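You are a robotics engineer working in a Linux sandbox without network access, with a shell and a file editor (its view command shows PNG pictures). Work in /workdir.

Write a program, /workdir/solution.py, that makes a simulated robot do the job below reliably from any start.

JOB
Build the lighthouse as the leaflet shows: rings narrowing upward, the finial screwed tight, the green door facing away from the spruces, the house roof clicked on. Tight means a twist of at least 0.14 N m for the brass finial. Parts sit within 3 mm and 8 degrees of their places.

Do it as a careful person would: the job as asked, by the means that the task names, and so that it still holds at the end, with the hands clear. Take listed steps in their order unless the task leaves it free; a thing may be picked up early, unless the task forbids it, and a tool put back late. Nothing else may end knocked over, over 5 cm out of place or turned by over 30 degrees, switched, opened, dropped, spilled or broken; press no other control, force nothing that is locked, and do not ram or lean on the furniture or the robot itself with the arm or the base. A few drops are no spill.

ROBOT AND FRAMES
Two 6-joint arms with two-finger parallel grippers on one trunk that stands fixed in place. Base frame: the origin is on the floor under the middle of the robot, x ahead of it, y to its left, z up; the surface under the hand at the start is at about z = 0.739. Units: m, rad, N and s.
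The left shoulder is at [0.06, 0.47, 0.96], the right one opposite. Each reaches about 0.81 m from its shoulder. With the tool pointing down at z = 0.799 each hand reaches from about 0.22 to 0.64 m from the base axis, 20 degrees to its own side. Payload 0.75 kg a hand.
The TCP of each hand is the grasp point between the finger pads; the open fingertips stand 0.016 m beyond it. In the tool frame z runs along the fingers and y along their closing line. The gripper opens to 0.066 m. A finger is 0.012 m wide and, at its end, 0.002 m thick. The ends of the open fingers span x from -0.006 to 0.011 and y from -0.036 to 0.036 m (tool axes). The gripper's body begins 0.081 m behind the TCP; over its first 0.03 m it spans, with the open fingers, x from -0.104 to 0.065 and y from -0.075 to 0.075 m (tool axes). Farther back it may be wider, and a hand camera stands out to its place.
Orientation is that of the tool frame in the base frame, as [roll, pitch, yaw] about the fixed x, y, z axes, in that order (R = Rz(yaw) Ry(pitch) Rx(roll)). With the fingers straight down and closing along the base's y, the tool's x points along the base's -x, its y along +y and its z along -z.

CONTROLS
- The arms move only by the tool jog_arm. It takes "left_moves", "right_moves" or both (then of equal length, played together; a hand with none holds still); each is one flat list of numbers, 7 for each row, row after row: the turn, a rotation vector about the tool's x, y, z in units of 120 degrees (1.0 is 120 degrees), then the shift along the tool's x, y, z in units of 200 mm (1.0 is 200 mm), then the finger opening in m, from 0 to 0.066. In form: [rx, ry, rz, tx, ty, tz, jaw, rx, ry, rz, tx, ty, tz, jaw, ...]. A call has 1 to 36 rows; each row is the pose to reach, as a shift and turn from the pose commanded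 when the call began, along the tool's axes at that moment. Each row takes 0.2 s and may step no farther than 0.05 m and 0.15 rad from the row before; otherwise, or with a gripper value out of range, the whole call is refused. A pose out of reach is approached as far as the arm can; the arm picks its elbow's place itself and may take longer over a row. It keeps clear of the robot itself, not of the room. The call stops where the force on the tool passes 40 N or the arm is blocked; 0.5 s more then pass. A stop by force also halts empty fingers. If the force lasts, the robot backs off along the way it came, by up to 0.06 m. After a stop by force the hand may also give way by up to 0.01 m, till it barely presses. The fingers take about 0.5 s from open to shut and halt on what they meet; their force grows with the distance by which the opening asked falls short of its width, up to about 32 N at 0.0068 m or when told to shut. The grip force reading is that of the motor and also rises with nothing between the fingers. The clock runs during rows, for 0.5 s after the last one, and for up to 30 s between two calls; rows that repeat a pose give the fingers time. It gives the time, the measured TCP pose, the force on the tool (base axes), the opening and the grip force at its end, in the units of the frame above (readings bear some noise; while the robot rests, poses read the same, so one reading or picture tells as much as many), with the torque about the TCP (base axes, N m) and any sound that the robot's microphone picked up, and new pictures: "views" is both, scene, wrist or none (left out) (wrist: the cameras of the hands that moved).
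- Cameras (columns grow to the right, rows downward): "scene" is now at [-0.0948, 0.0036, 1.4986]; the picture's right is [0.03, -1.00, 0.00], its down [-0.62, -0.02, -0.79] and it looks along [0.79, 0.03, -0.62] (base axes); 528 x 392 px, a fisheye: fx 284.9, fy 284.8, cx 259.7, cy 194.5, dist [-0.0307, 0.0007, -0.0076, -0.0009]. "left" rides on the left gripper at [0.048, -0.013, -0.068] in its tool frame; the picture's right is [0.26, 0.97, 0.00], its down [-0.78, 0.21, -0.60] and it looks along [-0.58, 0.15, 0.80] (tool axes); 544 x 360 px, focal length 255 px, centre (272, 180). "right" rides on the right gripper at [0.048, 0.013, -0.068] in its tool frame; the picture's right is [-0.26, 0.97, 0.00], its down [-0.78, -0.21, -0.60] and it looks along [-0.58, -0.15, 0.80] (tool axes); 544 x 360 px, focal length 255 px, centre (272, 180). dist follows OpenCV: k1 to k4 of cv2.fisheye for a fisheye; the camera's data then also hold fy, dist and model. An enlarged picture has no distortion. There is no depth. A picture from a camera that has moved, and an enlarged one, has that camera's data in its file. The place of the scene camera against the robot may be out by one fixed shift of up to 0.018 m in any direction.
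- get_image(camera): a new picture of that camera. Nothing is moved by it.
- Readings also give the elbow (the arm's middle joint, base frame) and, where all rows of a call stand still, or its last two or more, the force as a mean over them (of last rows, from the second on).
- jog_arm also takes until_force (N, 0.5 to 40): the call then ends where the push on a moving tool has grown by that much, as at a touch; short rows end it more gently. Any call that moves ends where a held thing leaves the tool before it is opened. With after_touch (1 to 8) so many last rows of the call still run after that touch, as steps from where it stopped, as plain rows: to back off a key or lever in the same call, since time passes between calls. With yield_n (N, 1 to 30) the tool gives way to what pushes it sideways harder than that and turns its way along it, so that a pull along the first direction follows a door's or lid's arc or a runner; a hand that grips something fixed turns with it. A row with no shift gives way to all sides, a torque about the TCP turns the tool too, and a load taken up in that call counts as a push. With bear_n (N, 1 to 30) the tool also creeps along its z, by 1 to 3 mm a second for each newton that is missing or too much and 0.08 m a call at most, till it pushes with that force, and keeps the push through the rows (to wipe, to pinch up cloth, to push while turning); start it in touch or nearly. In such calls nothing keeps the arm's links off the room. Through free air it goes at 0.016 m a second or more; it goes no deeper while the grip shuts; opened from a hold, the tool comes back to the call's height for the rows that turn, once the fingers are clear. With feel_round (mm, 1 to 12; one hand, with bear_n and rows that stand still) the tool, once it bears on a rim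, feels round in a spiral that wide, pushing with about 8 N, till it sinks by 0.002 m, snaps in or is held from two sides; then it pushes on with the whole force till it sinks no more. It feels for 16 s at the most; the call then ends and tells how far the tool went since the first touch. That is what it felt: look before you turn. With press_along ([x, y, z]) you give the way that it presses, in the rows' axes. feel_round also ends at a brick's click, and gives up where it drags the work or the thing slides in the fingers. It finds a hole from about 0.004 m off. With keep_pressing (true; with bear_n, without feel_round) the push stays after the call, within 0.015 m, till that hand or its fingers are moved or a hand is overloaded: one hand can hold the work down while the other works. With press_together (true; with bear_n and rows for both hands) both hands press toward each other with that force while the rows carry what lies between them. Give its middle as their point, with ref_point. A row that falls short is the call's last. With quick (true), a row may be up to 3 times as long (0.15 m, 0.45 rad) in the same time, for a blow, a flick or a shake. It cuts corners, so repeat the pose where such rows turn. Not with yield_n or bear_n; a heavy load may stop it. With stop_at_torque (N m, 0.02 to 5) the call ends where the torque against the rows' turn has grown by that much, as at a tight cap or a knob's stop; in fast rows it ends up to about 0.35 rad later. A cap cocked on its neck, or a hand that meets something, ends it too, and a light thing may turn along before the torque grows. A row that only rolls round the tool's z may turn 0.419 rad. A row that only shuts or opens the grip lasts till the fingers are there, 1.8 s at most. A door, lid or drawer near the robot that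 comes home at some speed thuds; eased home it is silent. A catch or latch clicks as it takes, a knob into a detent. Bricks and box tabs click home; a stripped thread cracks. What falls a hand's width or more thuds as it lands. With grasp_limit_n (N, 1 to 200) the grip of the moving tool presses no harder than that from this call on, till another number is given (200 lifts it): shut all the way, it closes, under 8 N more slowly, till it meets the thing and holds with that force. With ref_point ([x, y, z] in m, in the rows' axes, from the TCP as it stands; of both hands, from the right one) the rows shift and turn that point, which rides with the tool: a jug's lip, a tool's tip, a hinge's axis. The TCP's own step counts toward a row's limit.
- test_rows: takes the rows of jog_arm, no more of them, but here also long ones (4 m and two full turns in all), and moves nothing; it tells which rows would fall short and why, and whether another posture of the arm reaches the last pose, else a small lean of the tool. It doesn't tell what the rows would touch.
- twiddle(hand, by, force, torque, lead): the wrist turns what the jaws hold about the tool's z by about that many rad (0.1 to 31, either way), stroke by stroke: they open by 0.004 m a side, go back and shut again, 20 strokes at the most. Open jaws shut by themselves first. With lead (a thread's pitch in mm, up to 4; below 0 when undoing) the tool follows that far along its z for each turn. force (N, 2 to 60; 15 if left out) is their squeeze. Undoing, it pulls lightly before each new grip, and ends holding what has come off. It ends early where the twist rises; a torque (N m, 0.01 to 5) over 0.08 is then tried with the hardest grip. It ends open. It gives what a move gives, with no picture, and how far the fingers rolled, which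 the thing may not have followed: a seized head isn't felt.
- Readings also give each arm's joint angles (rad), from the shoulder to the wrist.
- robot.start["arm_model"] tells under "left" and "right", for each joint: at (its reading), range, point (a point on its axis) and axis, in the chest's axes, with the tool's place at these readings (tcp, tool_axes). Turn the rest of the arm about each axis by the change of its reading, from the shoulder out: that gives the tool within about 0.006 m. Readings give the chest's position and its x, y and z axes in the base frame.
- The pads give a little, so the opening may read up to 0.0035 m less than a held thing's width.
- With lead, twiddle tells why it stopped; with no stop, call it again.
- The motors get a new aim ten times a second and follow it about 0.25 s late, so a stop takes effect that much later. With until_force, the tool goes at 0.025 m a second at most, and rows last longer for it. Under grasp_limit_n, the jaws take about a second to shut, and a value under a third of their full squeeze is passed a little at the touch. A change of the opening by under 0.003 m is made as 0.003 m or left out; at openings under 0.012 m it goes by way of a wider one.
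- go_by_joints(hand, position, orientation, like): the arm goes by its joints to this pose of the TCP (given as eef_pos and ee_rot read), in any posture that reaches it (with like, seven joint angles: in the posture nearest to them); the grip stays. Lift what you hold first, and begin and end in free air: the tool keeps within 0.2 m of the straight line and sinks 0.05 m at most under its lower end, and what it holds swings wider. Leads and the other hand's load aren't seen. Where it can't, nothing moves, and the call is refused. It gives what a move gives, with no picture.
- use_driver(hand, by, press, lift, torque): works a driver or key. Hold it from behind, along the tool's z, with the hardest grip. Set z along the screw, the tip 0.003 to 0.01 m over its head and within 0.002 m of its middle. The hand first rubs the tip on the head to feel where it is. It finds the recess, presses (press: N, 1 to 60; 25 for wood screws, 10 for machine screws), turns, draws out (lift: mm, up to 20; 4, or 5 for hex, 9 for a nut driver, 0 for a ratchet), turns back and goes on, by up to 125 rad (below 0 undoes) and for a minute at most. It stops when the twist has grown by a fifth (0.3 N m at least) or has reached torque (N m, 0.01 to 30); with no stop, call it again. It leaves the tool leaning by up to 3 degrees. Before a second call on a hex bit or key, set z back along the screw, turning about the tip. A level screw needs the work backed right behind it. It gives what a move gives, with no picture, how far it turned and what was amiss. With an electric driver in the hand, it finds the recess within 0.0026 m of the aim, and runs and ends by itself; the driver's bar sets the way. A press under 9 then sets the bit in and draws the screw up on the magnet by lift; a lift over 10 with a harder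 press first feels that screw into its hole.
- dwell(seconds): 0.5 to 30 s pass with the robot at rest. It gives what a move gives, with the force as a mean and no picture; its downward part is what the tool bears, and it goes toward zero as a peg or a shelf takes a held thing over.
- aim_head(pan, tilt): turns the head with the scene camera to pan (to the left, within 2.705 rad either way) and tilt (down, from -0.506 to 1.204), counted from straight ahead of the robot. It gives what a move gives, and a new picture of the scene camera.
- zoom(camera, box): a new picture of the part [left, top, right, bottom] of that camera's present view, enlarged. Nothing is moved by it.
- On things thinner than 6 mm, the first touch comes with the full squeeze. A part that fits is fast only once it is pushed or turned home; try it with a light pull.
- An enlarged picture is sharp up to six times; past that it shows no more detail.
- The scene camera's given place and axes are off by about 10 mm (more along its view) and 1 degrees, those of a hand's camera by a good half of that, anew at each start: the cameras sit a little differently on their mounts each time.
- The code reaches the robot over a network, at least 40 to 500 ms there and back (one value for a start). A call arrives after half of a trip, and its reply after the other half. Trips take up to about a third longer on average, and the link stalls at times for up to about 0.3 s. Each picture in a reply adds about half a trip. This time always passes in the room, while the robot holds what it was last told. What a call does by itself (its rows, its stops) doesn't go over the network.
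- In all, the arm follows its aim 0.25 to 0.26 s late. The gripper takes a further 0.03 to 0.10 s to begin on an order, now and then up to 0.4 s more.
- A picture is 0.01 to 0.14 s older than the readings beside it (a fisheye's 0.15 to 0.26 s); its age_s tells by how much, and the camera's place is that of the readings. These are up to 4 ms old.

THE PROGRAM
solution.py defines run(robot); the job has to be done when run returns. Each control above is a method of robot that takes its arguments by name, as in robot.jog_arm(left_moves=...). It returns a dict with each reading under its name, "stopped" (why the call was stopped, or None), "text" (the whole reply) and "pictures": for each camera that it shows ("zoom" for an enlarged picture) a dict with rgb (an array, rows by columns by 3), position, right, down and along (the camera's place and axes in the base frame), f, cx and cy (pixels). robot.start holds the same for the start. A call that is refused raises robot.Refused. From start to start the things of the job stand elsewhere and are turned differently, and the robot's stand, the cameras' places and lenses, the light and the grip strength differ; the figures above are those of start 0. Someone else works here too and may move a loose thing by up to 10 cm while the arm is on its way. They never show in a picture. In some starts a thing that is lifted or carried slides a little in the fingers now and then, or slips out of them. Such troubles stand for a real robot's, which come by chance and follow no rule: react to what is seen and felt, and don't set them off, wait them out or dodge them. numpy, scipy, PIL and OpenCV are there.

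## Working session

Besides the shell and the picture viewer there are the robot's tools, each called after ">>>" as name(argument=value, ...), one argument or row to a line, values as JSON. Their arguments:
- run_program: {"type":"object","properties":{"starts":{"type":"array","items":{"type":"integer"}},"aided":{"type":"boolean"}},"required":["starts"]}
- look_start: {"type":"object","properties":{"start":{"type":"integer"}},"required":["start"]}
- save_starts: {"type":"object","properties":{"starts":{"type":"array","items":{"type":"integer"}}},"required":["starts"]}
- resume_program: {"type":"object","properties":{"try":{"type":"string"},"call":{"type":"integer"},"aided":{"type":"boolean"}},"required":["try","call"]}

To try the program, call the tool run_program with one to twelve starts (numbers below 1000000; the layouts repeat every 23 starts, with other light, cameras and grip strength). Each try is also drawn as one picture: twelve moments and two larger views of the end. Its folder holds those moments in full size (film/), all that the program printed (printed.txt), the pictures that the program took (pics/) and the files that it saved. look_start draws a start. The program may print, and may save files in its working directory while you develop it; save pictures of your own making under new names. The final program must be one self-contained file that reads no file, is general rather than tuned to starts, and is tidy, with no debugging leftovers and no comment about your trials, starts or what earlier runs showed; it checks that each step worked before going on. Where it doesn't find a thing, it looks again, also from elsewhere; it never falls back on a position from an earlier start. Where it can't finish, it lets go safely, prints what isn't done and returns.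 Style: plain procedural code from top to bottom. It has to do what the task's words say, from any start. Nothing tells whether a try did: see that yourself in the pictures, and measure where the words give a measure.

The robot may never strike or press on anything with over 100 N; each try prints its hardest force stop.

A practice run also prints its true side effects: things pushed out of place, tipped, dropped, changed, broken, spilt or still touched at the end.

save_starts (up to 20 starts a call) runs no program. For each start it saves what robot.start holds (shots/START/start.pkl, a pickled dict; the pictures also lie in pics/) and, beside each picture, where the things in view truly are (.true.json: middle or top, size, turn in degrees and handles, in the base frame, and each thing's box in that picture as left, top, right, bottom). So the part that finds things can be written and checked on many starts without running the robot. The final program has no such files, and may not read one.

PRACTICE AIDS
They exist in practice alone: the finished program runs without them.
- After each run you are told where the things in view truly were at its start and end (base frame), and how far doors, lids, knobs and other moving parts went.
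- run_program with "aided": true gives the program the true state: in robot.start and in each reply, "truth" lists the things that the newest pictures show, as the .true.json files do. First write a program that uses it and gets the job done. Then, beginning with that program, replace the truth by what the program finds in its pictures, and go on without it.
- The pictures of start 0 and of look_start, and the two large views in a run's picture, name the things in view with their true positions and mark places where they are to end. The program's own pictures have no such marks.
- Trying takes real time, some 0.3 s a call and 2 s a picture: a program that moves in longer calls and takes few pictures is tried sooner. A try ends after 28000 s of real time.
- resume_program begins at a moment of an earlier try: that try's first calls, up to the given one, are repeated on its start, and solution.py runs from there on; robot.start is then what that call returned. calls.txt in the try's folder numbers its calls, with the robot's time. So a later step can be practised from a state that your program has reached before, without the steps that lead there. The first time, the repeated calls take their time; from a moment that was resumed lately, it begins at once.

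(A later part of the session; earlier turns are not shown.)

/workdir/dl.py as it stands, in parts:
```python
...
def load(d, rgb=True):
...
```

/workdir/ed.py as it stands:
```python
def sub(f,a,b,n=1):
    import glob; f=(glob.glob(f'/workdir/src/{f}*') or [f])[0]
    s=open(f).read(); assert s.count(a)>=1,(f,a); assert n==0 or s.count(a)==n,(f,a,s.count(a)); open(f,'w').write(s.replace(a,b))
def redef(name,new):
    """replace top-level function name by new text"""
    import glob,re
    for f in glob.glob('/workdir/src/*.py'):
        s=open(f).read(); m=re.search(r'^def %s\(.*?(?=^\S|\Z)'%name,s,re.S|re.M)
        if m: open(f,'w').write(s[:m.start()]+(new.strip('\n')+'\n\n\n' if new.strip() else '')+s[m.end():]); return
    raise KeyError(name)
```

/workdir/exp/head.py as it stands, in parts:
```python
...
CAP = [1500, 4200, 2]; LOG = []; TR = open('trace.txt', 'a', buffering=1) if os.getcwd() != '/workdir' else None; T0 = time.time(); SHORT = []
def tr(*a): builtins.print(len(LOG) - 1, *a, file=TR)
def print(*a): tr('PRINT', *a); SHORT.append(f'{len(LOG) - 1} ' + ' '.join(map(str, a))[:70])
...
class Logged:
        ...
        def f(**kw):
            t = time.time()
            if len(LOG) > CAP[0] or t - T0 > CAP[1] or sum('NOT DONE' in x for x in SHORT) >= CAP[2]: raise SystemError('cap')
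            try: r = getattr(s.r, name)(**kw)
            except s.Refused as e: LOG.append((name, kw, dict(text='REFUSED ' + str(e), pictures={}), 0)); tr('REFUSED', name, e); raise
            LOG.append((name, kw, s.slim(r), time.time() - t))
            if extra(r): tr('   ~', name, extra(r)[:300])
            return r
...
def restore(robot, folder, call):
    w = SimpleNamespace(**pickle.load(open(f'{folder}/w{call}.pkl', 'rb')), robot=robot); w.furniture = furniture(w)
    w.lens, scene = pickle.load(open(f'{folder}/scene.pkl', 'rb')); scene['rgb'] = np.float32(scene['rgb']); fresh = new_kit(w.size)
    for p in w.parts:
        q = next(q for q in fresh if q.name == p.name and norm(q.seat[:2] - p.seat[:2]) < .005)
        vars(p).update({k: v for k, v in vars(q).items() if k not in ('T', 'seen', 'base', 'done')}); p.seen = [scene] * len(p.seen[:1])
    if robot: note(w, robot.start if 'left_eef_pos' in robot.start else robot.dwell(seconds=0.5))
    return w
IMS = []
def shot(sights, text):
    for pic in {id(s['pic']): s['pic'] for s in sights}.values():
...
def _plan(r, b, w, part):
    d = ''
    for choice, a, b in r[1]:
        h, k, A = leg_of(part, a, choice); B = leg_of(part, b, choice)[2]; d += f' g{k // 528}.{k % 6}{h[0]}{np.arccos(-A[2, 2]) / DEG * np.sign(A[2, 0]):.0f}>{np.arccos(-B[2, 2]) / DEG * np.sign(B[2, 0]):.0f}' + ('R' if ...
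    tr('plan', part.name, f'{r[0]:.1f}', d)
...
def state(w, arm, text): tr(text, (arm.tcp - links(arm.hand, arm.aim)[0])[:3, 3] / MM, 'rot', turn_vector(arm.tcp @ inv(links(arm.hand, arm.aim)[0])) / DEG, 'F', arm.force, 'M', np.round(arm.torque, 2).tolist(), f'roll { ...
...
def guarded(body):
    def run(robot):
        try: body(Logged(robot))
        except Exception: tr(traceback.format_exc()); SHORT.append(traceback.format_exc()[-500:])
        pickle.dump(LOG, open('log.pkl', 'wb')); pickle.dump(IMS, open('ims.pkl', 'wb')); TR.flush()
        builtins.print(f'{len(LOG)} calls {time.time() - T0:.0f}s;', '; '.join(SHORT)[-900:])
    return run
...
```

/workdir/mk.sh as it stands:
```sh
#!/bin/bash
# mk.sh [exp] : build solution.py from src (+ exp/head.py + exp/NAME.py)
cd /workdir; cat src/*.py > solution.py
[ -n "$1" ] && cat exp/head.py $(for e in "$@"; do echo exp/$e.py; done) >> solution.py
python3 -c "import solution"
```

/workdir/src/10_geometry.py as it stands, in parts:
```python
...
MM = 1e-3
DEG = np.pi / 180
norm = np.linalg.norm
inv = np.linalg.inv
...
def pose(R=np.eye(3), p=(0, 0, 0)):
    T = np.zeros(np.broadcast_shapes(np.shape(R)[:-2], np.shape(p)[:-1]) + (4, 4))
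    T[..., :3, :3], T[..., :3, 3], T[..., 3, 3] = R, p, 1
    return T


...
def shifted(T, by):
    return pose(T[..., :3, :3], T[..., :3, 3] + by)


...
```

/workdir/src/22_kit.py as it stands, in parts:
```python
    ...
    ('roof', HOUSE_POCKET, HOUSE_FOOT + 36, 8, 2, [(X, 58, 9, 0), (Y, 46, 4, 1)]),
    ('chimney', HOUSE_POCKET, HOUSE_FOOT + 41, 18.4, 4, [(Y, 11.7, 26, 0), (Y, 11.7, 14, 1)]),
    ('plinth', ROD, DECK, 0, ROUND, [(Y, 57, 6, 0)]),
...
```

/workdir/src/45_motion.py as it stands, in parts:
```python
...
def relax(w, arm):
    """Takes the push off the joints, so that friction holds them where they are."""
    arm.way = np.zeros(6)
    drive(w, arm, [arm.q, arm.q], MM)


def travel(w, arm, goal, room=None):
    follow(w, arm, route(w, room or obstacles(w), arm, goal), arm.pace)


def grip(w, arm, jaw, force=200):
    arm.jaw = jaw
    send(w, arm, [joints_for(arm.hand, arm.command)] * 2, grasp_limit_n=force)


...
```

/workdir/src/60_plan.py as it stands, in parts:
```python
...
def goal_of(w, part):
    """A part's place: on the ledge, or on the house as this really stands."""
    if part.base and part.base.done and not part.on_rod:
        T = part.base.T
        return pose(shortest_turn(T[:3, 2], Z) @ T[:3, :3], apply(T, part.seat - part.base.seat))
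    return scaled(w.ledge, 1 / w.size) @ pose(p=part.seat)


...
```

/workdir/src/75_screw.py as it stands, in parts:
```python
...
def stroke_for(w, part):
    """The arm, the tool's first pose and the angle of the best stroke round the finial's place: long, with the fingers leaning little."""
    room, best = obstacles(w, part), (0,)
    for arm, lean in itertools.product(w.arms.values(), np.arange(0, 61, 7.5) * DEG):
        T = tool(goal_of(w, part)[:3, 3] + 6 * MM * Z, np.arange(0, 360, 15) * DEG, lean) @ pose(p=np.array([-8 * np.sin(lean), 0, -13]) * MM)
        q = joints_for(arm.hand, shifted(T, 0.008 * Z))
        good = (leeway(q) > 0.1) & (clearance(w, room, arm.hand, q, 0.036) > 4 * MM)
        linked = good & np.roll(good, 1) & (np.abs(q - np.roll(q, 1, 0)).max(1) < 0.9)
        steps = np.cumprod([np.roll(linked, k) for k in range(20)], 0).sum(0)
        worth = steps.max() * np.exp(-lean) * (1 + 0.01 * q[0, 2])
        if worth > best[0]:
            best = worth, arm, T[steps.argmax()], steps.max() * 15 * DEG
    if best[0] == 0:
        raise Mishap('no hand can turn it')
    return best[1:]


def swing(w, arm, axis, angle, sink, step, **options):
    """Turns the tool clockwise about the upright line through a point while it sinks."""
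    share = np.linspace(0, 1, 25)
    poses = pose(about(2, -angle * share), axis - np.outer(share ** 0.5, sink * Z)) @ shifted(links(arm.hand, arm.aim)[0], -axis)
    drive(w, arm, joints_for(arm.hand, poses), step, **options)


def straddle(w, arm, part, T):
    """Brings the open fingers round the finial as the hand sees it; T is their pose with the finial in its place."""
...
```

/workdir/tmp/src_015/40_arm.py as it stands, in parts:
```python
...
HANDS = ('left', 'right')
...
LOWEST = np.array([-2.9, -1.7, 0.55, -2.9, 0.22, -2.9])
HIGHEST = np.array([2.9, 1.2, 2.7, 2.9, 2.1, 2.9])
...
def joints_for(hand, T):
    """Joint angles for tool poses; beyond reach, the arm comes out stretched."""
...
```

View /workdir/tmp/a.png

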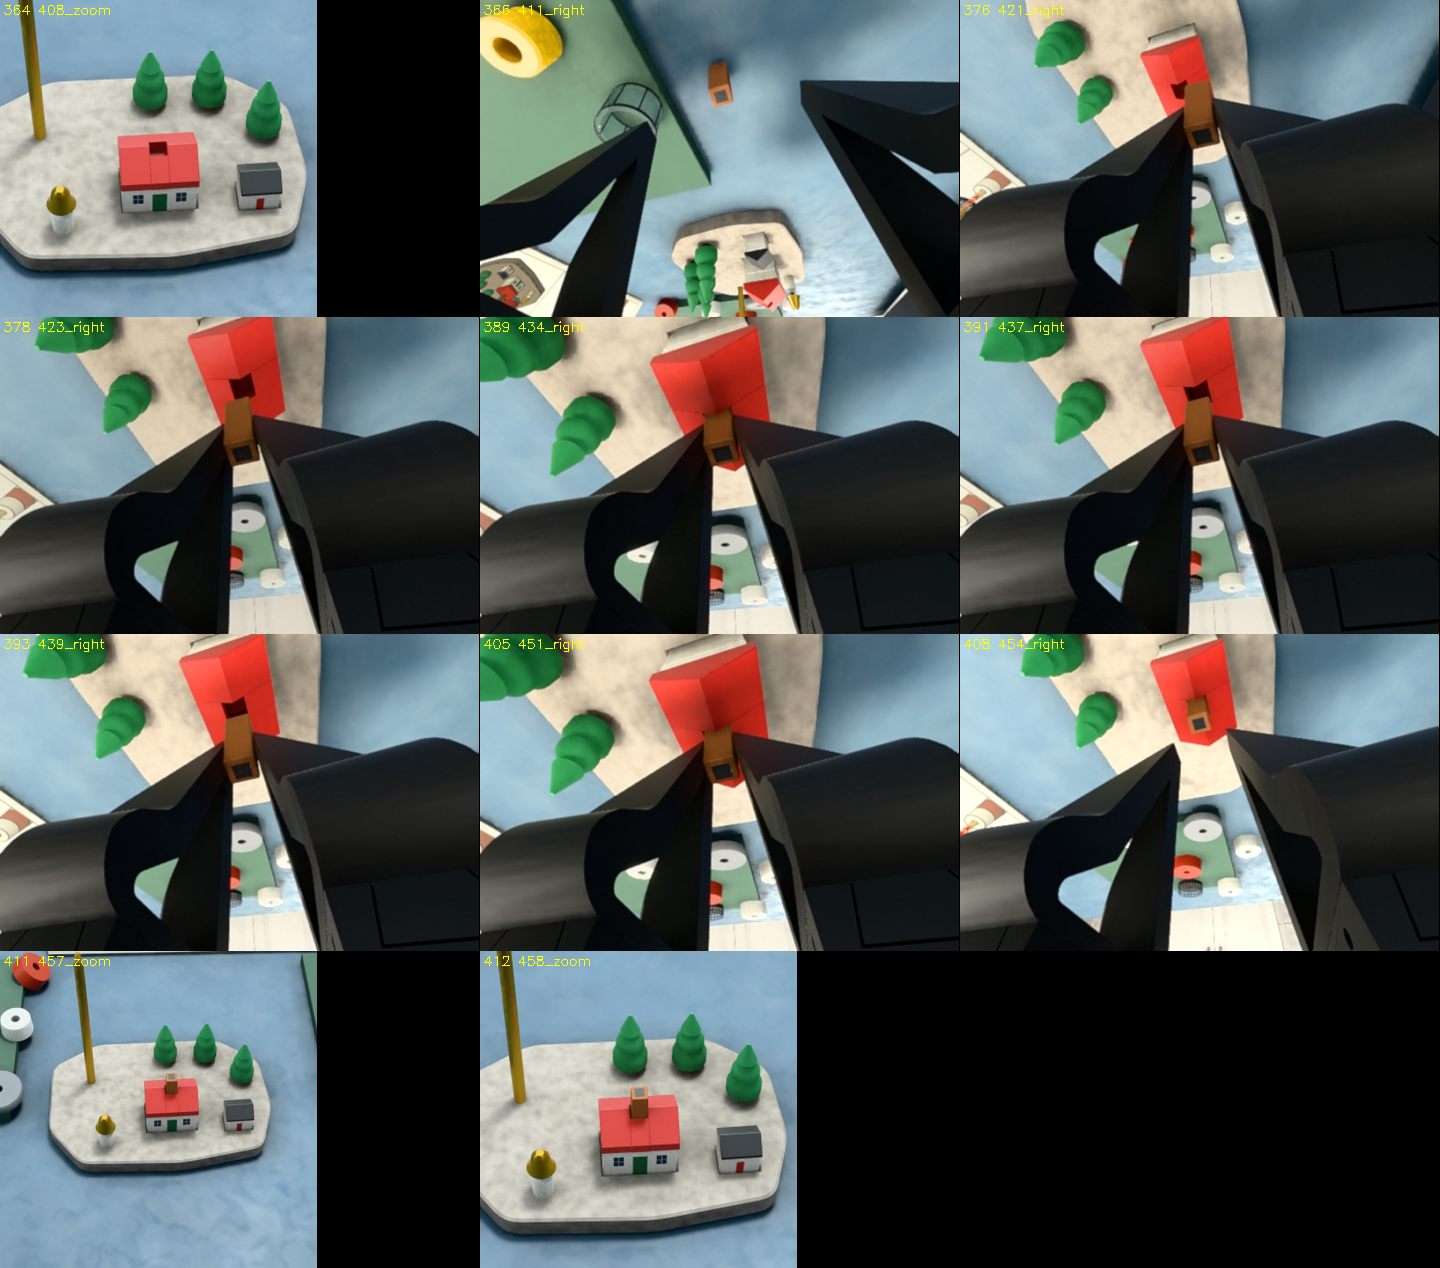

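```bash
cd /workdir && python3 - <<'E'
from ed import *
sub('22',"HOUSE_FOOT + 41, 18.4,","HOUSE_FOOT + 42, 17.4,")
sub('75',"pose(p=np.array([-8 * np.sin(lean), 0, -13]) * MM)","pose(p=np.array([-3.5, 0, -13]) * MM)")
sub('/workdir/exp/head.py',"np.arccos(-A[2, 2])","np.arccos(-A[2, 2] * .99999)")
sub('/workdir/exp/head.py',"np.arccos(-B[2, 2])","np.arccos(-B[2, 2] * .99999)")
sub('/workdir/exp/head.py',"IMS = []\n",'''def auto(robot):
    import glob
    for d in sorted(glob.glob('/workdir/runs/0[1-9]*') + glob.glob('/workdir/runs/[1-9]*'))[::-1]:
        if os.path.exists(d + '/scene.pkl') and os.path.exists(d + '/log.pkl'):
            L = pickle.load(open(d + '/log.pkl', 'rb'))
            for k in sorted(int(f.split('/w')[-1][:-4]) for f in glob.glob(d + '/w[0-9]*.pkl')):
                if abs(L[k][2].get('time_s', -9) - robot.start['time_s']) < .3: tr('restored', d, k); return restore(robot, d, k)
IMS = []
''')
E
cat > exp/fin2.py <<'E'
def back(w, arm, part, T):
    relax(w, arm); grip(w, arm, 0.036); D = T @ inv(arm.tcp)
    swing(w, arm, part.T[:3, 3], -((np.arctan2(D[1, 0], D[0, 0]) + .3) % (2 * np.pi) - .3), 0, 0.045)
def body(robot):
    w = auto(robot); part = w.parts[-1]; part.base.mesh = dict(part.base.mesh, V=part.base.mesh['V'] * .01); part.T = shifted(goal_of(w, part), 2 * MM * Z)
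    arm, T, angle = stroke_for(w, part)
    arm.jaw = arm.release = 0.036
    travel(w, arm, np.clip(joints_for(arm.hand, shifted(T, 0.008 * Z - 0.025 * T[:3, 2])), LOWEST, HIGHEST))
    for k in range(3):
        straddle(w, arm, part, T); grip(w, arm, 0.0, 12); arm.aim = arm.q
        try: swing(w, arm, part.T[:3, 3], angle, MM, 0.04, stop_at_torque=0.06)
        except Mishap: state(w, arm, 'stopped')
        back(w, arm, part, T)
    for force in (9, 12, 15, 19, 24, 200):
        straddle(w, arm, part, T); grip(w, arm, 0.0, force); arm.aim = arm.q
        for k in range(4): swing(w, arm, part.T[:3, 3], 10 * DEG, 0, 0.009)
        back(w, arm, part, T)
CAP[:2] = 420, 1000
run = guarded(body)
E
./mk.sh fin2; sed -n 326,332p runs/016_start3/calls.txt | cut -c1-150; python3 -c "
import pickle
L=pickle.load(open('runs/016_start3/log.pkl','rb')); print(L[328][0],{k:v for k,v in L[328][2].items() if k not in ('truth','pictures')})"
```

```text
326 734.1 s jog_arm
327 735.0 s go_by_joints
328 735.2 s zoom
329 743.2 s jog_arm
330 745.7 s jog_arm
331 745.8 s get_image
332 748.4 s jog_arm
zoom {'stopped': None, 'text': '4.62 times; it has an f, cx and cy of its own', '4.62 times; it has an f, cx and cy of its own': ''}
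```

```bash
cd /workdir && python3 - <<'E'
from ed import *
sub('/workdir/exp/head.py',"""                if abs(L[k][2].get('time_s', -9) - robot.start['time_s']) < .3: tr('restored', d, k); return restore(robot, d, k)""",
"""                r = next(l[2] for l in L[k::-1] + [(0, 0, now)] if 'time_s' in l[2])
                if -1 < now['time_s'] - r['time_s'] < 40 and r is not now and all(norm(np.subtract(r[h + '_eef_pos'], now[h + '_eef_pos'])) < .002 for h in HANDS): tr('restored', d, k); return restore(robot, d, k)""")
sub('/workdir/exp/head.py',"    import glob\n","    import glob; now = robot.dwell(seconds=0.5)\n")
E
./mk.sh fin2; cat keep.sh; ls -la runs | tail -3
```

```text
#!/bin/bash
# keep.sh NAME : copy the latest run's data to data/NAME_start
n=$(ls runs | sort | tail -1 | cut -d_ -f1)
for d in runs/${n}_start*; do s=${d##*start}; mkdir -p data/$1_$s; cp -r $d/pics $d/*.pkl $d/printed.txt data/$1_$s/; done
drwxr-xr-x  4 agent agent 4096 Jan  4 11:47 016_start10
drwxr-xr-x  4 agent agent 4096 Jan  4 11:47 016_start3
drwxr-xr-x  4 agent agent 4096 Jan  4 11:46 016_start7
```

>>> resume_program(
  try="016_start3",
  call=328,
  aided=true,
)

```text
start 3: the program ran to its end; ended at 891 s after 93 calls; force stops 0; side effects: none; picture: runs/017_start3/film.png
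truly, at the start (base frame, m): granite ledge middle [0.499, 0.005, 0.852], turned -91.0 degrees; tower plinth middle [0.419, 0.213, 0.763], turned 71.0 degrees; large red ring middle [0.54, 0.294, 0.767], turned -88.0 degrees; large white ring middle [0.442, 0.384, 0.767], turned -180.0 degrees; medium red ring middle [0.604, 0.216, 0.767], turned 113.0 degrees; medium white ring middle [0.453, 0.291, 0.767], turned -88.0 degrees; small red ring middle [0.657, 0.392, 0.767], turned -57.0 degrees; small white ring middle [0.499, 0.203, 0.767], turned -128.0 degrees; railed gallery middle [0.538, 0.378, 0.767], turned -88.0 degrees; amber lens middle [0.402, -0.365, 0.751], turned -10.0 degrees; lantern window middle [0.398, -0.305, 0.753], turned -82.0 degrees; lantern dome middle [0.631, 0.324, 0.767], turned 90.0 degrees; keeper house middle [0.585, -0.176, 0.775], turned 38.0 degrees; brick chimney middle [0.395, -0.401, 0.756], turned 85.0 degrees; oil shed middle [0.678, -0.448, 0.754], turned -76.0 degrees; toy spruce middle [0.418, -0.176, 0.776], turned 145.0 degrees
truly, at the end (base frame, m): granite ledge middle [0.387, -0.025, 0.852], turned 21.0 degrees; tower plinth middle [0.421, 0.217, 0.763], turned 70.0 degrees; large red ring middle [0.543, 0.297, 0.767], turned -89.0 degrees; large white ring middle [0.445, 0.388, 0.767], turned 180.0 degrees; medium red ring middle [0.605, 0.219, 0.767], turned 112.0 degrees; medium white ring middle [0.455, 0.295, 0.767], turned -89.0 degrees; small red ring middle [0.66, 0.394, 0.767], turned -57.0 degrees; small white ring middle [0.5, 0.206, 0.767], turned -129.0 degrees; railed gallery middle [0.541, 0.381, 0.767], turned -89.0 degrees; amber lens middle [0.402, -0.365, 0.751], turned -10.0 degrees;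 lantern window middle [0.398, -0.305, 0.753], turned -82.0 degrees; lantern dome middle [0.633, 0.326, 0.767], turned 89.0 degrees; keeper house middle [0.585, -0.176, 0.775], turned 38.0 degrees; toy spruce middle [0.418, -0.176, 0.776], turned 145.0 degrees; brass finial middle [0.302, -0.025, 0.967], turned -103.0 degrees; house roof middle [0.585, -0.295, 0.765], turned -88.0 degrees
94 calls 787s;
```

```bash
cd /workdir && cut -c1-190 runs/017_start3/trace.txt; python3 -c "
import pickle
L=pickle.load(open('runs/017_start3/log.pkl','rb'))
for i,l in enumerate(L):
    f=[t for t in l[2].get('truth',[]) if 'finial' in t['name']]
    if f: print(i,l[0],f[0]['centre'],f[0]['yaw'],f[0]['size'],f[0]['foot_top_z'],end=' | ')
print([round(l[3],1) for l in L])
"
```

```text
1 restored /workdir/runs/016_start3 328
1 stroke right lean 0 angle 300 [1.08, 0.54, 1.09, 0.0, 1.51, -2.59]
6 straddle [-0.6 -0.5  0.8] 0.81 in tool [ 4.5 -0.  18.1]
7 grip 0.0 (12,) gap 20.0 off [-0.8  0.2  0.1] F [-0.8 -0.8 -2.9]
8    ~ jog_arm stopped in row 3 (right hand): the torque grew by the amount asked; the commanded pose is now the measured one
8 stopped [0. 0. 0.] rot [-0.  0. -0.] F [ 0.6 -0.2  0.6] M [-0.17, -0.03, -0.13] roll -0.131 gap 20.0 grip 9.4
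10 grip 0.036 () gap 36.0 off [ 0.5 -0.4 -0.6] F [ 1.1  2.4 -1. ]
11   swing -1 [0.4 0.5 0.6] rot [ 0.1 -0.1  0.7] F [ 1.   1.8 -0.9] M [0.04, -0.03, 0.01] roll 0.010 gap 36.0 grip 0.1
12 straddle [-0.7 -1.3  1.5] 0.80 in tool [ 3.9  0.4 17.8]
13 grip 0.0 (12,) gap 20.6 off [ 0.6  0.3 -0.5] F [ 1.1  2.  -0.4]
14    ~ jog_arm stopped in row 3 (right hand): the torque grew by the amount asked; the commanded pose is now the measured one
14 stopped [0. 0. 0.] rot [-0. -0. -0.] F [0.5 1.2 0.2] M [-0.05, 0.07, -0.11] roll -0.110 gap 20.0 grip 9.6
16 grip 0.036 () gap 36.0 off [-0.   0.1 -0.1] F [-0.   0.7 -2.8]
17   swing -3 [0.1 0.5 2.4] rot [ 0.2 -0.2  0.7] F [ 0.2  1.5 -1.9] M [0.13, -0.01, 0.0] roll -0.000 gap 36.0 grip 0.0
22 straddle [-0.8 -2.1  1.7] 0.81 in tool [ 3.8 -0.7 16.8]
23 grip 0.0 (12,) gap 20.6 off [ 0.9  0.4 -2.4] F [ 1.2  1.9 -0.7]
24    ~ jog_arm stopped in row 3 (right hand): the torque grew by the amount asked; the commanded pose is now the measured one
24 stopped [0. 0. 0.] rot [-0.  0. -0.] F [0.1 1.5 1.3] M [-0.13, 0.05, -0.13] roll -0.130 gap 20.8 grip 9.7
26 grip 0.036 () gap 35.8 off [-0.2 -0.2 -0.1] F [ 0.5  0.5 -1.8]
27   swing -1 [-0.1  0.7  1.8] rot [ 0.  -0.2  0.9] F [ 1.7  1.5 -0.7] M [0.0, -0.01, 0.01] roll 0.010 gap 35.8 grip 0.1
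30 straddle [-1.1 -2.   1.4] 0.79 in tool [ 3.6 -0.6 17.3]
31 grip 0.0 (9,) gap 20.5 off [-0.4  0.3  0.5] F [ 0.3 -0.2  0.1]
32   swing 10 [-0.3  0.   0.3] rot [-0.   0.   0.6] F [-1.6 -2.9 -0.5] M [-0.13, 0.11, 0.13] roll 0.131 gap 20.0 grip 9.5
33   swing 10 [-0.   0.1 -0.1] rot [0.1 0.  1. ] F [-1.2 -4.3 -0.6] M [-0.1, 0.05, 0.24] roll 0.240 gap 20.0 grip 9.9
34   swing 10 [ 0.5  0.1 -0.1] rot [ 0.2 -0.   0.7] F [-0.5 -2.5  0.4] M [-0.03, 0.07, 0.2] roll 0.200 gap 20.6 grip 11.2
35   swing 10 [1.5 0.2 0.1] rot [-0.  -0.1  0.6] F [ 0.6 -2.8 -0.5] M [-0.04, 0.02, 0.14] roll 0.140 gap 21.2 grip 10.4
37 grip 0.036 () gap 36.2 off [-0.5 -0.4 -0.5] F [-0.7 -1.2 -3.2]
38   swing -39 [-0.6  1.1 10.1] rot [ 1.2 -0.6  0.4] F [3.4 5.3 1.1] M [-0.1, 0.03, -0.01] roll -0.009 gap 36.2 grip 0.0
43 straddle [-1.  -2.1  0.9] 0.80 in tool [ 3.5  0.2 16.8]
44 grip 0.0 (12,) gap 21.4 off [-0.1  0.1  1.4] F [1.3 2.5 1.7]
45   swing 10 [ 0.2  0.1 -0. ] rot [ 0.1  0.  -0.1] F [-3.1 -5.6  0.4] M [-0.01, 0.05, 0.01] roll 0.010 gap 20.8 grip 9.7
46   swing 10 [1.1 0.  0.1] rot [ 0.1 -0.   0.4] F [-2.2 -4.3 -0.4] M [-0.03, -0.03, 0.09] roll 0.090 gap 19.9 grip 9.9
47   swing 10 [ 2.4 -0.   0.3] rot [ 0.1 -0.2  0.6] F [-1.7 -8.1 -0.1] M [0.04, 0.04, 0.16] roll 0.160 gap 20.6 grip 12.1
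48   swing 10 [ 2.8 -0.3  0.5] rot [ 0.1 -0.3  0.3] F [ -3.5 -11.5   0.2] M [0.08, -0.01, 0.11] roll 0.110 gap 21.1 grip 13.8
50 grip 0.036 () gap 36.1 off [ 0.7 -1.6  0.1] F [ 0.9  1.4 -0.6]
51   swing -40 [ 0.7 -0.   5.9] rot [ 1.  -0.4  0.7] F [2.6 6.3 0.9] M [-0.1, 0.02, 0.0] roll 0.001 gap 36.1 grip 0.0
53 straddle [-0.9 -2.1  1.2] 0.80 in tool [ 2.4  0.2 17.4]
54 grip 0.0 (15,) gap 21.1 off [0.7 0.  1.8] F [-1.6 -3.3 -0.4]
55   swing 10 [-0.2  0.1 -0.1] rot [-0.1 -0.1  0.1] F [-2.2 -4.2 -1.8] M [0.01, -0.04, 0.05] roll 0.050 gap 20.6 grip 15.0
56   swing 10 [0.5 0.3 0.1] rot [-0.1 -0.1  0.4] F [ 1.6 -2.3  0.3] M [-0.11, 0.07, 0.15] roll 0.150 gap 19.7 grip 16.5
57   swing 10 [0.5 0.2 0.1] rot [-0.2 -0.   1. ] F [-2.6 -5.9 -2.4] M [-0.1, 0.0, 0.21] roll 0.210 gap 20.4 grip 16.8
58   swing 10 [ 0.1  0.1 -0.1] rot [-0.2 -0.   0.3] F [-1.6 -2.8 -2. ] M [-0.05, 0.1, 0.1] roll 0.100 gap 21.0 grip 16.5
60 grip 0.036 () gap 36.0 off [-0.1  0.1 -0.1] F [ 0.1  0.4 -1.2]
61   swing -40 [-0.   0.   5.8] rot [ 0.6 -0.5  0.1] F [ 1.5  2.5 -1.7] M [0.08, 0.0, -0.04] roll -0.041 gap 36.0 grip 0.1
65 straddle [-0.9 -1.8  1.2] 0.81 in tool [ 3.6  0.  17.6]
66 grip 0.0 (19,) gap 21.1 off [0.2 0.4 0.3] F [-0.1 -0.5  2.8]
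67   swing 10 [ 0.1  0.1 -0.4] rot [-0.  -0.1 -0.1] F [-0.3 -0.5  1. ] M [-0.08, 0.09, 0.03] roll 0.030 gap 20.5 grip 17.3
68   swing 10 [ 0.2  0.3 -0.4] rot [ 0.2 -0.1  0.9] F [-2.  -3.1 -0.8] M [-0.01, -0.02, 0.23] roll 0.230 gap 19.8 grip 18.4
69   swing 10 [-0.1 -0.  -0.4] rot [ 0.2 -0.   1. ] F [-1.3 -4.3 -1.3] M [0.04, 0.02, 0.25] roll 0.250 gap 20.3 grip 20.4
70   swing 10 [-1.1  0.3 -0.2] rot [ 0.1 -0.   0.6] F [-1.2 -2.9 -0.5] M [-0.1, 0.02, 0.2] roll 0.200 gap 20.9 grip 20.7
72 grip 0.036 () gap 35.9 off [ 0.4 -0.8 -0.1] F [2.  4.1 1.6]
73   swing -39 [-0.3 -0.1  3.7] rot [ 0.5 -0.1  0.5] F [2.4 5.6 0.6] M [-0.08, 0.07, 0.02] roll 0.019 gap 35.9 grip 0.0
75 straddle [-1.  -1.9  1.4] 0.80 in tool [ 3.  -0.3 17.6]
76 grip 0.0 (24,) gap 21.0 off [0.4 0.1 0.1] F [-1.9 -3.1 -0.2]
77   swing 10 [ 0.3 -0.1  0.2] rot [ 0.  -0.1  0.2] F [-0.6 -1.6  1. ] M [-0.06, 0.05, 0.05] roll 0.050 gap 20.6 grip 18.3
78   swing 10 [ 0.  -0.1 -0.3] rot [-0.2 -0.   0.4] F [-0.9 -3.6 -0.3] M [-0.01, 0.05, 0.14] roll 0.140 gap 19.9 grip 18.8
79   swing 10 [ 0.8 -0.  -0.4] rot [-0.1 -0.1  1.2] F [-0.3 -2.3 -0.4] M [-0.05, 0.06, 0.33] roll 0.330 gap 20.3 grip 20.4
80   swing 10 [-0.2 -0.  -0.4] rot [-0.1 -0.2  1. ] F [-0.7  0.2 -0.5] M [-0.06, 0.06, 0.21] roll 0.210 gap 20.8 grip 21.5
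82 grip 0.036 () gap 35.8 off [-0.  -0.2 -0.1] F [ 1.3  3.1 -0.2]
83   swing -39 [-0.5 -0.6  4. ] rot [ 0.6 -0.2  0.3] F [2.3 5.9 0.3] M [-0.1, 0.02, -0.02] roll -0.020 gap 35.8 grip 0.1
85 straddle [-0.9 -2.1  1.3] 0.80 in tool [ 4.4 -0.4 17.1]
86 grip 0.0 (200,) gap 20.6 off [-0.9 -0.1  0.6] F [-1.6 -2.4 -0.1]
87   swing 10 [-0.1  0.1 -0.1] rot [0.1 0.  0.4] F [-3.2 -5.1  0.5] M [0.06, -0.03, 0.12] roll 0.120 gap 20.3 grip 32.9
88   swing 10 [0.4 0.3 0. ] rot [-0.2  0.1  0.6] F [-2.4 -4.4 -0.3] M [0.07, 0.0, 0.22] roll 0.220 gap 19.4 grip 32.9
89   swing 10 [ 1.5  0.2 -0. ] rot [-0.5 -0.1  1.5] F [ 0.  -3.2  5.9] M [-0.14, 0.14, 0.41] roll 0.411 gap 20.0 grip 32.7
90   swing 10 [ 1.2 -0.1 -0. ] rot [-0.5 -0.   1.1] F [-2.  -6.9  0.1] M [0.18, -0.11, 0.29] roll 0.289 gap 20.6 grip 32.9
92 grip 0.036 () gap 35.8 off [ 0.2 -0.3 -0. ] F [ 0.9  2.  -0.1]
93   swing -39 [ 0.1 -0.6  3.9] rot [ 0.5 -0.1  0.2] F [3.7 6.1 0.9] M [-0.07, 0.07, -0.02] roll -0.020 gap 35.8 grip 0.1
4 get_image [0.303, -0.023, 0.967] -83.0 [0.022, 0.022, 0.025] [0.954, 0.979] | 5 jog_arm [0.303, -0.023, 0.967] -83.0 [0.022, 0.022, 0.025] [0.954, 0.979] | 6 jog_arm [0.303, -0.023, 0.967] -83.0 [0.022, 0.022, 0.025] [0.954, 0.979] | 7 jog_arm [0.303, -0.023, 0.967] -83.0 [0.022, 0.022, 0.025] [0.955, 0.979] | 8 jog_arm [0.303, -0.024, 0.967] -84.0 [0.022, 0.022, 0.025] [0.954, 0.979] | 9 jog_arm [0.303, -0.024, 0.967] -84.0 [0.022, 0.022, 0.025] [0.954, 0.979] | 10 jog_arm [0.303, -0.024, 0.967] -84.0 [0.022, 0.022, 0.025] [0.954, 0.979] | 11 jog_arm [0.303, -0.024, 0.967] -84.0 [0.022, 0.022, 0.025] [0.954, 0.979] | 12 get_image [0.303, -0.024, 0.967] -84.0 [0.022, 0.022, 0.025] [0.954, 0.979] | 13 jog_arm [0.303, -0.024, 0.967] -84.0 [0.022, 0.022, 0.025] [0.954, 0.979] | 14 jog_arm [0.303, -0.025,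 0.967] -86.0 [0.022, 0.022, 0.025] [0.954, 0.979] | 15 jog_arm [0.303, -0.025, 0.967] -86.0 [0.022, 0.022, 0.025] [0.954, 0.979] | 16 jog_arm [0.302, -0.025, 0.967] -86.0 [0.022, 0.022, 0.025] [0.954, 0.979] | 17 jog_arm [0.302, -0.025, 0.967] -86.0 [0.022, 0.022, 0.025] [0.954, 0.979] | 18 get_image [0.302, -0.025, 0.967] -86.0 [0.022, 0.022, 0.025] [0.954, 0.979] | 19 jog_arm [0.302, -0.025, 0.967] -86.0 [0.022, 0.022, 0.025] [0.954, 0.979] | 20 jog_arm [0.302, -0.025, 0.967] -86.0 [0.022, 0.022, 0.025] [0.954, 0.979] | 21 jog_arm [0.302, -0.025, 0.967] -86.0 [0.022, 0.022, 0.025] [0.954, 0.979] | 22 jog_arm [0.302, -0.025, 0.967] -86.0 [0.022, 0.022, 0.025] [0.954, 0.979] | 23 jog_arm [0.302, -0.025, 0.967] -86.0 [0.022, 0.022, 0.025] [0.954, 0.979] | 24 jog_arm [0.302, -0.025, 0.967] -86.0 [0.022, 0.022, 0.025] [0.954, 0.979] | 25 jog_arm [0.302, -0.025, 0.967] -86.0 [0.022, 0.022, 0.025] [0.954, 0.979] | 26 jog_arm [0.302, -0.025, 0.967] -86.0 [0.022, 0.022, 0.025] [0.954, 0.979] | 27 jog_arm [0.302, -0.025, 0.967] -86.0 [0.022, 0.022, 0.025] [0.954, 0.979] | 28 get_image [0.302, -0.025, 0.967] -86.0 [0.022, 0.022, 0.025] [0.954, 0.979] | 29 jog_arm [0.302, -0.025, 0.967] -86.0 [0.022, 0.022, 0.025] [0.954, 0.979] | 30 jog_arm [0.302, -0.025, 0.967] -86.0 [0.022, 0.022, 0.025] [0.954, 0.979] | 31 jog_arm [0.302, -0.025, 0.967] -86.0 [0.022, 0.022, 0.025] [0.954, 0.979] | 32 jog_arm [0.302, -0.025, 0.967] -91.0 [0.022, 0.022, 0.025] [0.954, 0.979] | 33 jog_arm [0.302, -0.025, 0.967] -99.0 [0.022, 0.022, 0.025] [0.954, 0.979] | 34 jog_arm [0.302, -0.025, 0.967] -103.0 [0.022, 0.022, 0.025] [0.954, 0.979] | 35 jog_arm [0.302, -0.025, 0.967] -103.0 [0.022, 0.022, 0.025] [0.954, 0.979] | 36 jog_arm [0.302, -0.025, 0.967] -103.0 [0.022, 0.022, 0.025] [0.954, 0.979] | 37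 jog_arm [0.302, -0.025, 0.967] -103.0 [0.022, 0.022, 0.025] [0.954, 0.979] | 38 jog_arm [0.302, -0.025, 0.967] -103.0 [0.022, 0.022, 0.025] [0.954, 0.979] | 39 get_image [0.302, -0.025, 0.967] -103.0 [0.022, 0.022, 0.025] [0.954, 0.979] | 40 jog_arm [0.302, -0.025, 0.967] -103.0 [0.022, 0.022, 0.025] [0.954, 0.979] | 41 jog_arm [0.302, -0.025, 0.967] -103.0 [0.022, 0.022, 0.025] [0.954, 0.979] | 42 jog_arm [0.302, -0.025, 0.967] -103.0 [0.022, 0.022, 0.025] [0.954, 0.979] | 43 jog_arm [0.302, -0.025, 0.967] -103.0 [0.022, 0.022, 0.025] [0.954, 0.979] | 44 jog_arm [0.302, -0.025, 0.967] -103.0 [0.022, 0.022, 0.025] [0.954, 0.979] | 45 jog_arm [0.302, -0.025, 0.967] -103.0 [0.022, 0.022, 0.025] [0.954, 0.979] | 46 jog_arm [0.302, -0.025, 0.967] -103.0 [0.022, 0.022, 0.025] [0.954, 0.979] | 47 jog_arm [0.302, -0.025, 0.967] -103.0 [0.022, 0.022, 0.025] [0.954, 0.979] | 48 jog_arm [0.302, -0.025, 0.967] -103.0 [0.022, 0.022, 0.025] [0.954, 0.979] | 49 jog_arm [0.302, -0.025, 0.967] -103.0 [0.022, 0.022, 0.025] [0.954, 0.979] | 50 jog_arm [0.302, -0.025, 0.967] -103.0 [0.022, 0.022, 0.025] [0.954, 0.979] | 51 jog_arm [0.302, -0.025, 0.967] -103.0 [0.022, 0.022, 0.025] [0.954, 0.979] | 52 get_image [0.302, -0.025, 0.967] -103.0 [0.022, 0.022, 0.025] [0.954, 0.979] | 53 jog_arm [0.302, -0.025, 0.967] -103.0 [0.022, 0.022, 0.025] [0.954, 0.979] | 54 jog_arm [0.302, -0.025, 0.967] -103.0 [0.022, 0.022, 0.025] [0.954, 0.979] | 55 jog_arm [0.302, -0.025, 0.967] -103.0 [0.022, 0.022, 0.025] [0.954, 0.979] | 56 jog_arm [0.302, -0.025, 0.967] -103.0 [0.022, 0.022, 0.025] [0.954, 0.979] | 57 jog_arm [0.302, -0.025, 0.967] -103.0 [0.022, 0.022, 0.025] [0.954, 0.979] | 58 jog_arm [0.302, -0.025, 0.967] -103.0 [0.022, 0.022, 0.025] [0.954, 0.979] | 59 jog_arm [0.302, -0.025, 0.967] -103.0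 [0.022, 0.022, 0.025] [0.954, 0.979] | 60 jog_arm [0.302, -0.025, 0.967] -103.0 [0.022, 0.022, 0.025] [0.954, 0.979] | 61 jog_arm [0.302, -0.025, 0.967] -103.0 [0.022, 0.022, 0.025] [0.954, 0.979] | 62 get_image [0.302, -0.025, 0.967] -103.0 [0.022, 0.022, 0.025] [0.954, 0.979] | 63 jog_arm [0.302, -0.025, 0.967] -103.0 [0.022, 0.022, 0.025] [0.954, 0.979] | 64 jog_arm [0.302, -0.025, 0.967] -103.0 [0.022, 0.022, 0.025] [0.954, 0.979] | 65 jog_arm [0.302, -0.025, 0.967] -103.0 [0.022, 0.022, 0.025] [0.954, 0.979] | 66 jog_arm [0.302, -0.025, 0.967] -103.0 [0.022, 0.022, 0.025] [0.954, 0.979] | 67 jog_arm [0.302, -0.025, 0.967] -103.0 [0.022, 0.022, 0.025] [0.954, 0.979] | 68 jog_arm [0.302, -0.025, 0.967] -103.0 [0.022, 0.022, 0.025] [0.954, 0.979] | 69 jog_arm [0.302, -0.025, 0.967] -103.0 [0.022, 0.022, 0.025] [0.954, 0.979] | 70 jog_arm [0.302, -0.025, 0.967] -103.0 [0.022, 0.022, 0.025] [0.954, 0.979] | 71 jog_arm [0.302, -0.025, 0.967] -103.0 [0.022, 0.022, 0.025] [0.954, 0.979] | 72 jog_arm [0.302, -0.025, 0.967] -103.0 [0.022, 0.022, 0.025] [0.954, 0.979] | 73 jog_arm [0.302, -0.025, 0.967] -103.0 [0.022, 0.022, 0.025] [0.954, 0.979] | 74 get_image [0.302, -0.025, 0.967] -103.0 [0.022, 0.022, 0.025] [0.954, 0.979] | 75 jog_arm [0.302, -0.025, 0.967] -103.0 [0.022, 0.022, 0.025] [0.954, 0.979] | 76 jog_arm [0.302, -0.025, 0.967] -103.0 [0.022, 0.022, 0.025] [0.954, 0.979] | 77 jog_arm [0.302, -0.025, 0.967] -103.0 [0.022, 0.022, 0.025] [0.954, 0.979] | 78 jog_arm [0.302, -0.025, 0.967] -103.0 [0.022, 0.022, 0.025] [0.954, 0.979] | 79 jog_arm [0.302, -0.025, 0.967] -103.0 [0.022, 0.022, 0.025] [0.954, 0.979] | 80 jog_arm [0.302, -0.025, 0.967] -103.0 [0.022, 0.022, 0.025] [0.954, 0.979] | 81 jog_arm [0.302, -0.025, 0.967] -103.0 [0.022, 0.022, 0.025] [0.954, 0.979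] | 82 jog_arm [0.302, -0.025, 0.967] -103.0 [0.022, 0.022, 0.025] [0.954, 0.979] | 83 jog_arm [0.302, -0.025, 0.967] -103.0 [0.022, 0.022, 0.025] [0.954, 0.979] | 84 get_image [0.302, -0.025, 0.967] -103.0 [0.022, 0.022, 0.025] [0.954, 0.979] | 85 jog_arm [0.302, -0.025, 0.967] -103.0 [0.022, 0.022, 0.025] [0.954, 0.979] | 86 jog_arm [0.302, -0.025, 0.967] -103.0 [0.022, 0.022, 0.025] [0.954, 0.979] | 87 jog_arm [0.302, -0.025, 0.967] -103.0 [0.022, 0.022, 0.025] [0.954, 0.979] | 88 jog_arm [0.302, -0.025, 0.967] -103.0 [0.022, 0.022, 0.025] [0.954, 0.979] | 89 jog_arm [0.302, -0.025, 0.967] -103.0 [0.022, 0.022, 0.025] [0.954, 0.979] | 90 jog_arm [0.302, -0.025, 0.967] -103.0 [0.022, 0.022, 0.025] [0.954, 0.979] | 91 jog_arm [0.302, -0.025, 0.967] -103.0 [0.022, 0.022, 0.025] [0.954, 0.979] | 92 jog_arm [0.302, -0.025, 0.967] -103.0 [0.022, 0.022, 0.025] [0.954, 0.979] | 93 jog_arm [0.302, -0.025, 0.967] -103.0 [0.022, 0.022, 0.025] [0.954, 0.979] | [0, 0.9, 5.4, 2.4, 0.7, 2.3, 0.8, 2.7, 2.4, 2.2, 1.4, 1.2, 0.5, 2.3, 1.9, 1.7, 1.1, 1.1, 0.4, 0.7, 0.9, 0.8, 0.7, 1.8, 1.6, 1.3, 1.1, 1.1, 0.5, 0.9, 0.7, 1.8, 3.4, 3.8, 3.3, 3.3, 1.6, 1.1, 1.6, 0.5, 1.1, 0.9, 0.7, 0.7, 2.0, 2.8, 2.8, 2.9, 2.8, 1.3, 1.0, 1.6, 0.6, 1.0, 1.6, 3.0, 3.4, 3.5, 3.5, 1.2, 0.9, 1.5, 0.6, 0.9, 0.8, 0.8, 1.9, 2.6, 2.9, 2.9, 2.8, 1.3, 0.8, 1.5, 0.5, 0.9, 1.8, 2.6, 3.4, 3.0, 2.7, 1.3, 1.4, 1.4, 0.5, 0.8, 1.1, 2.4, 2.8, 3.0, 2.7, 1.2, 1.0, 1.8]
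```

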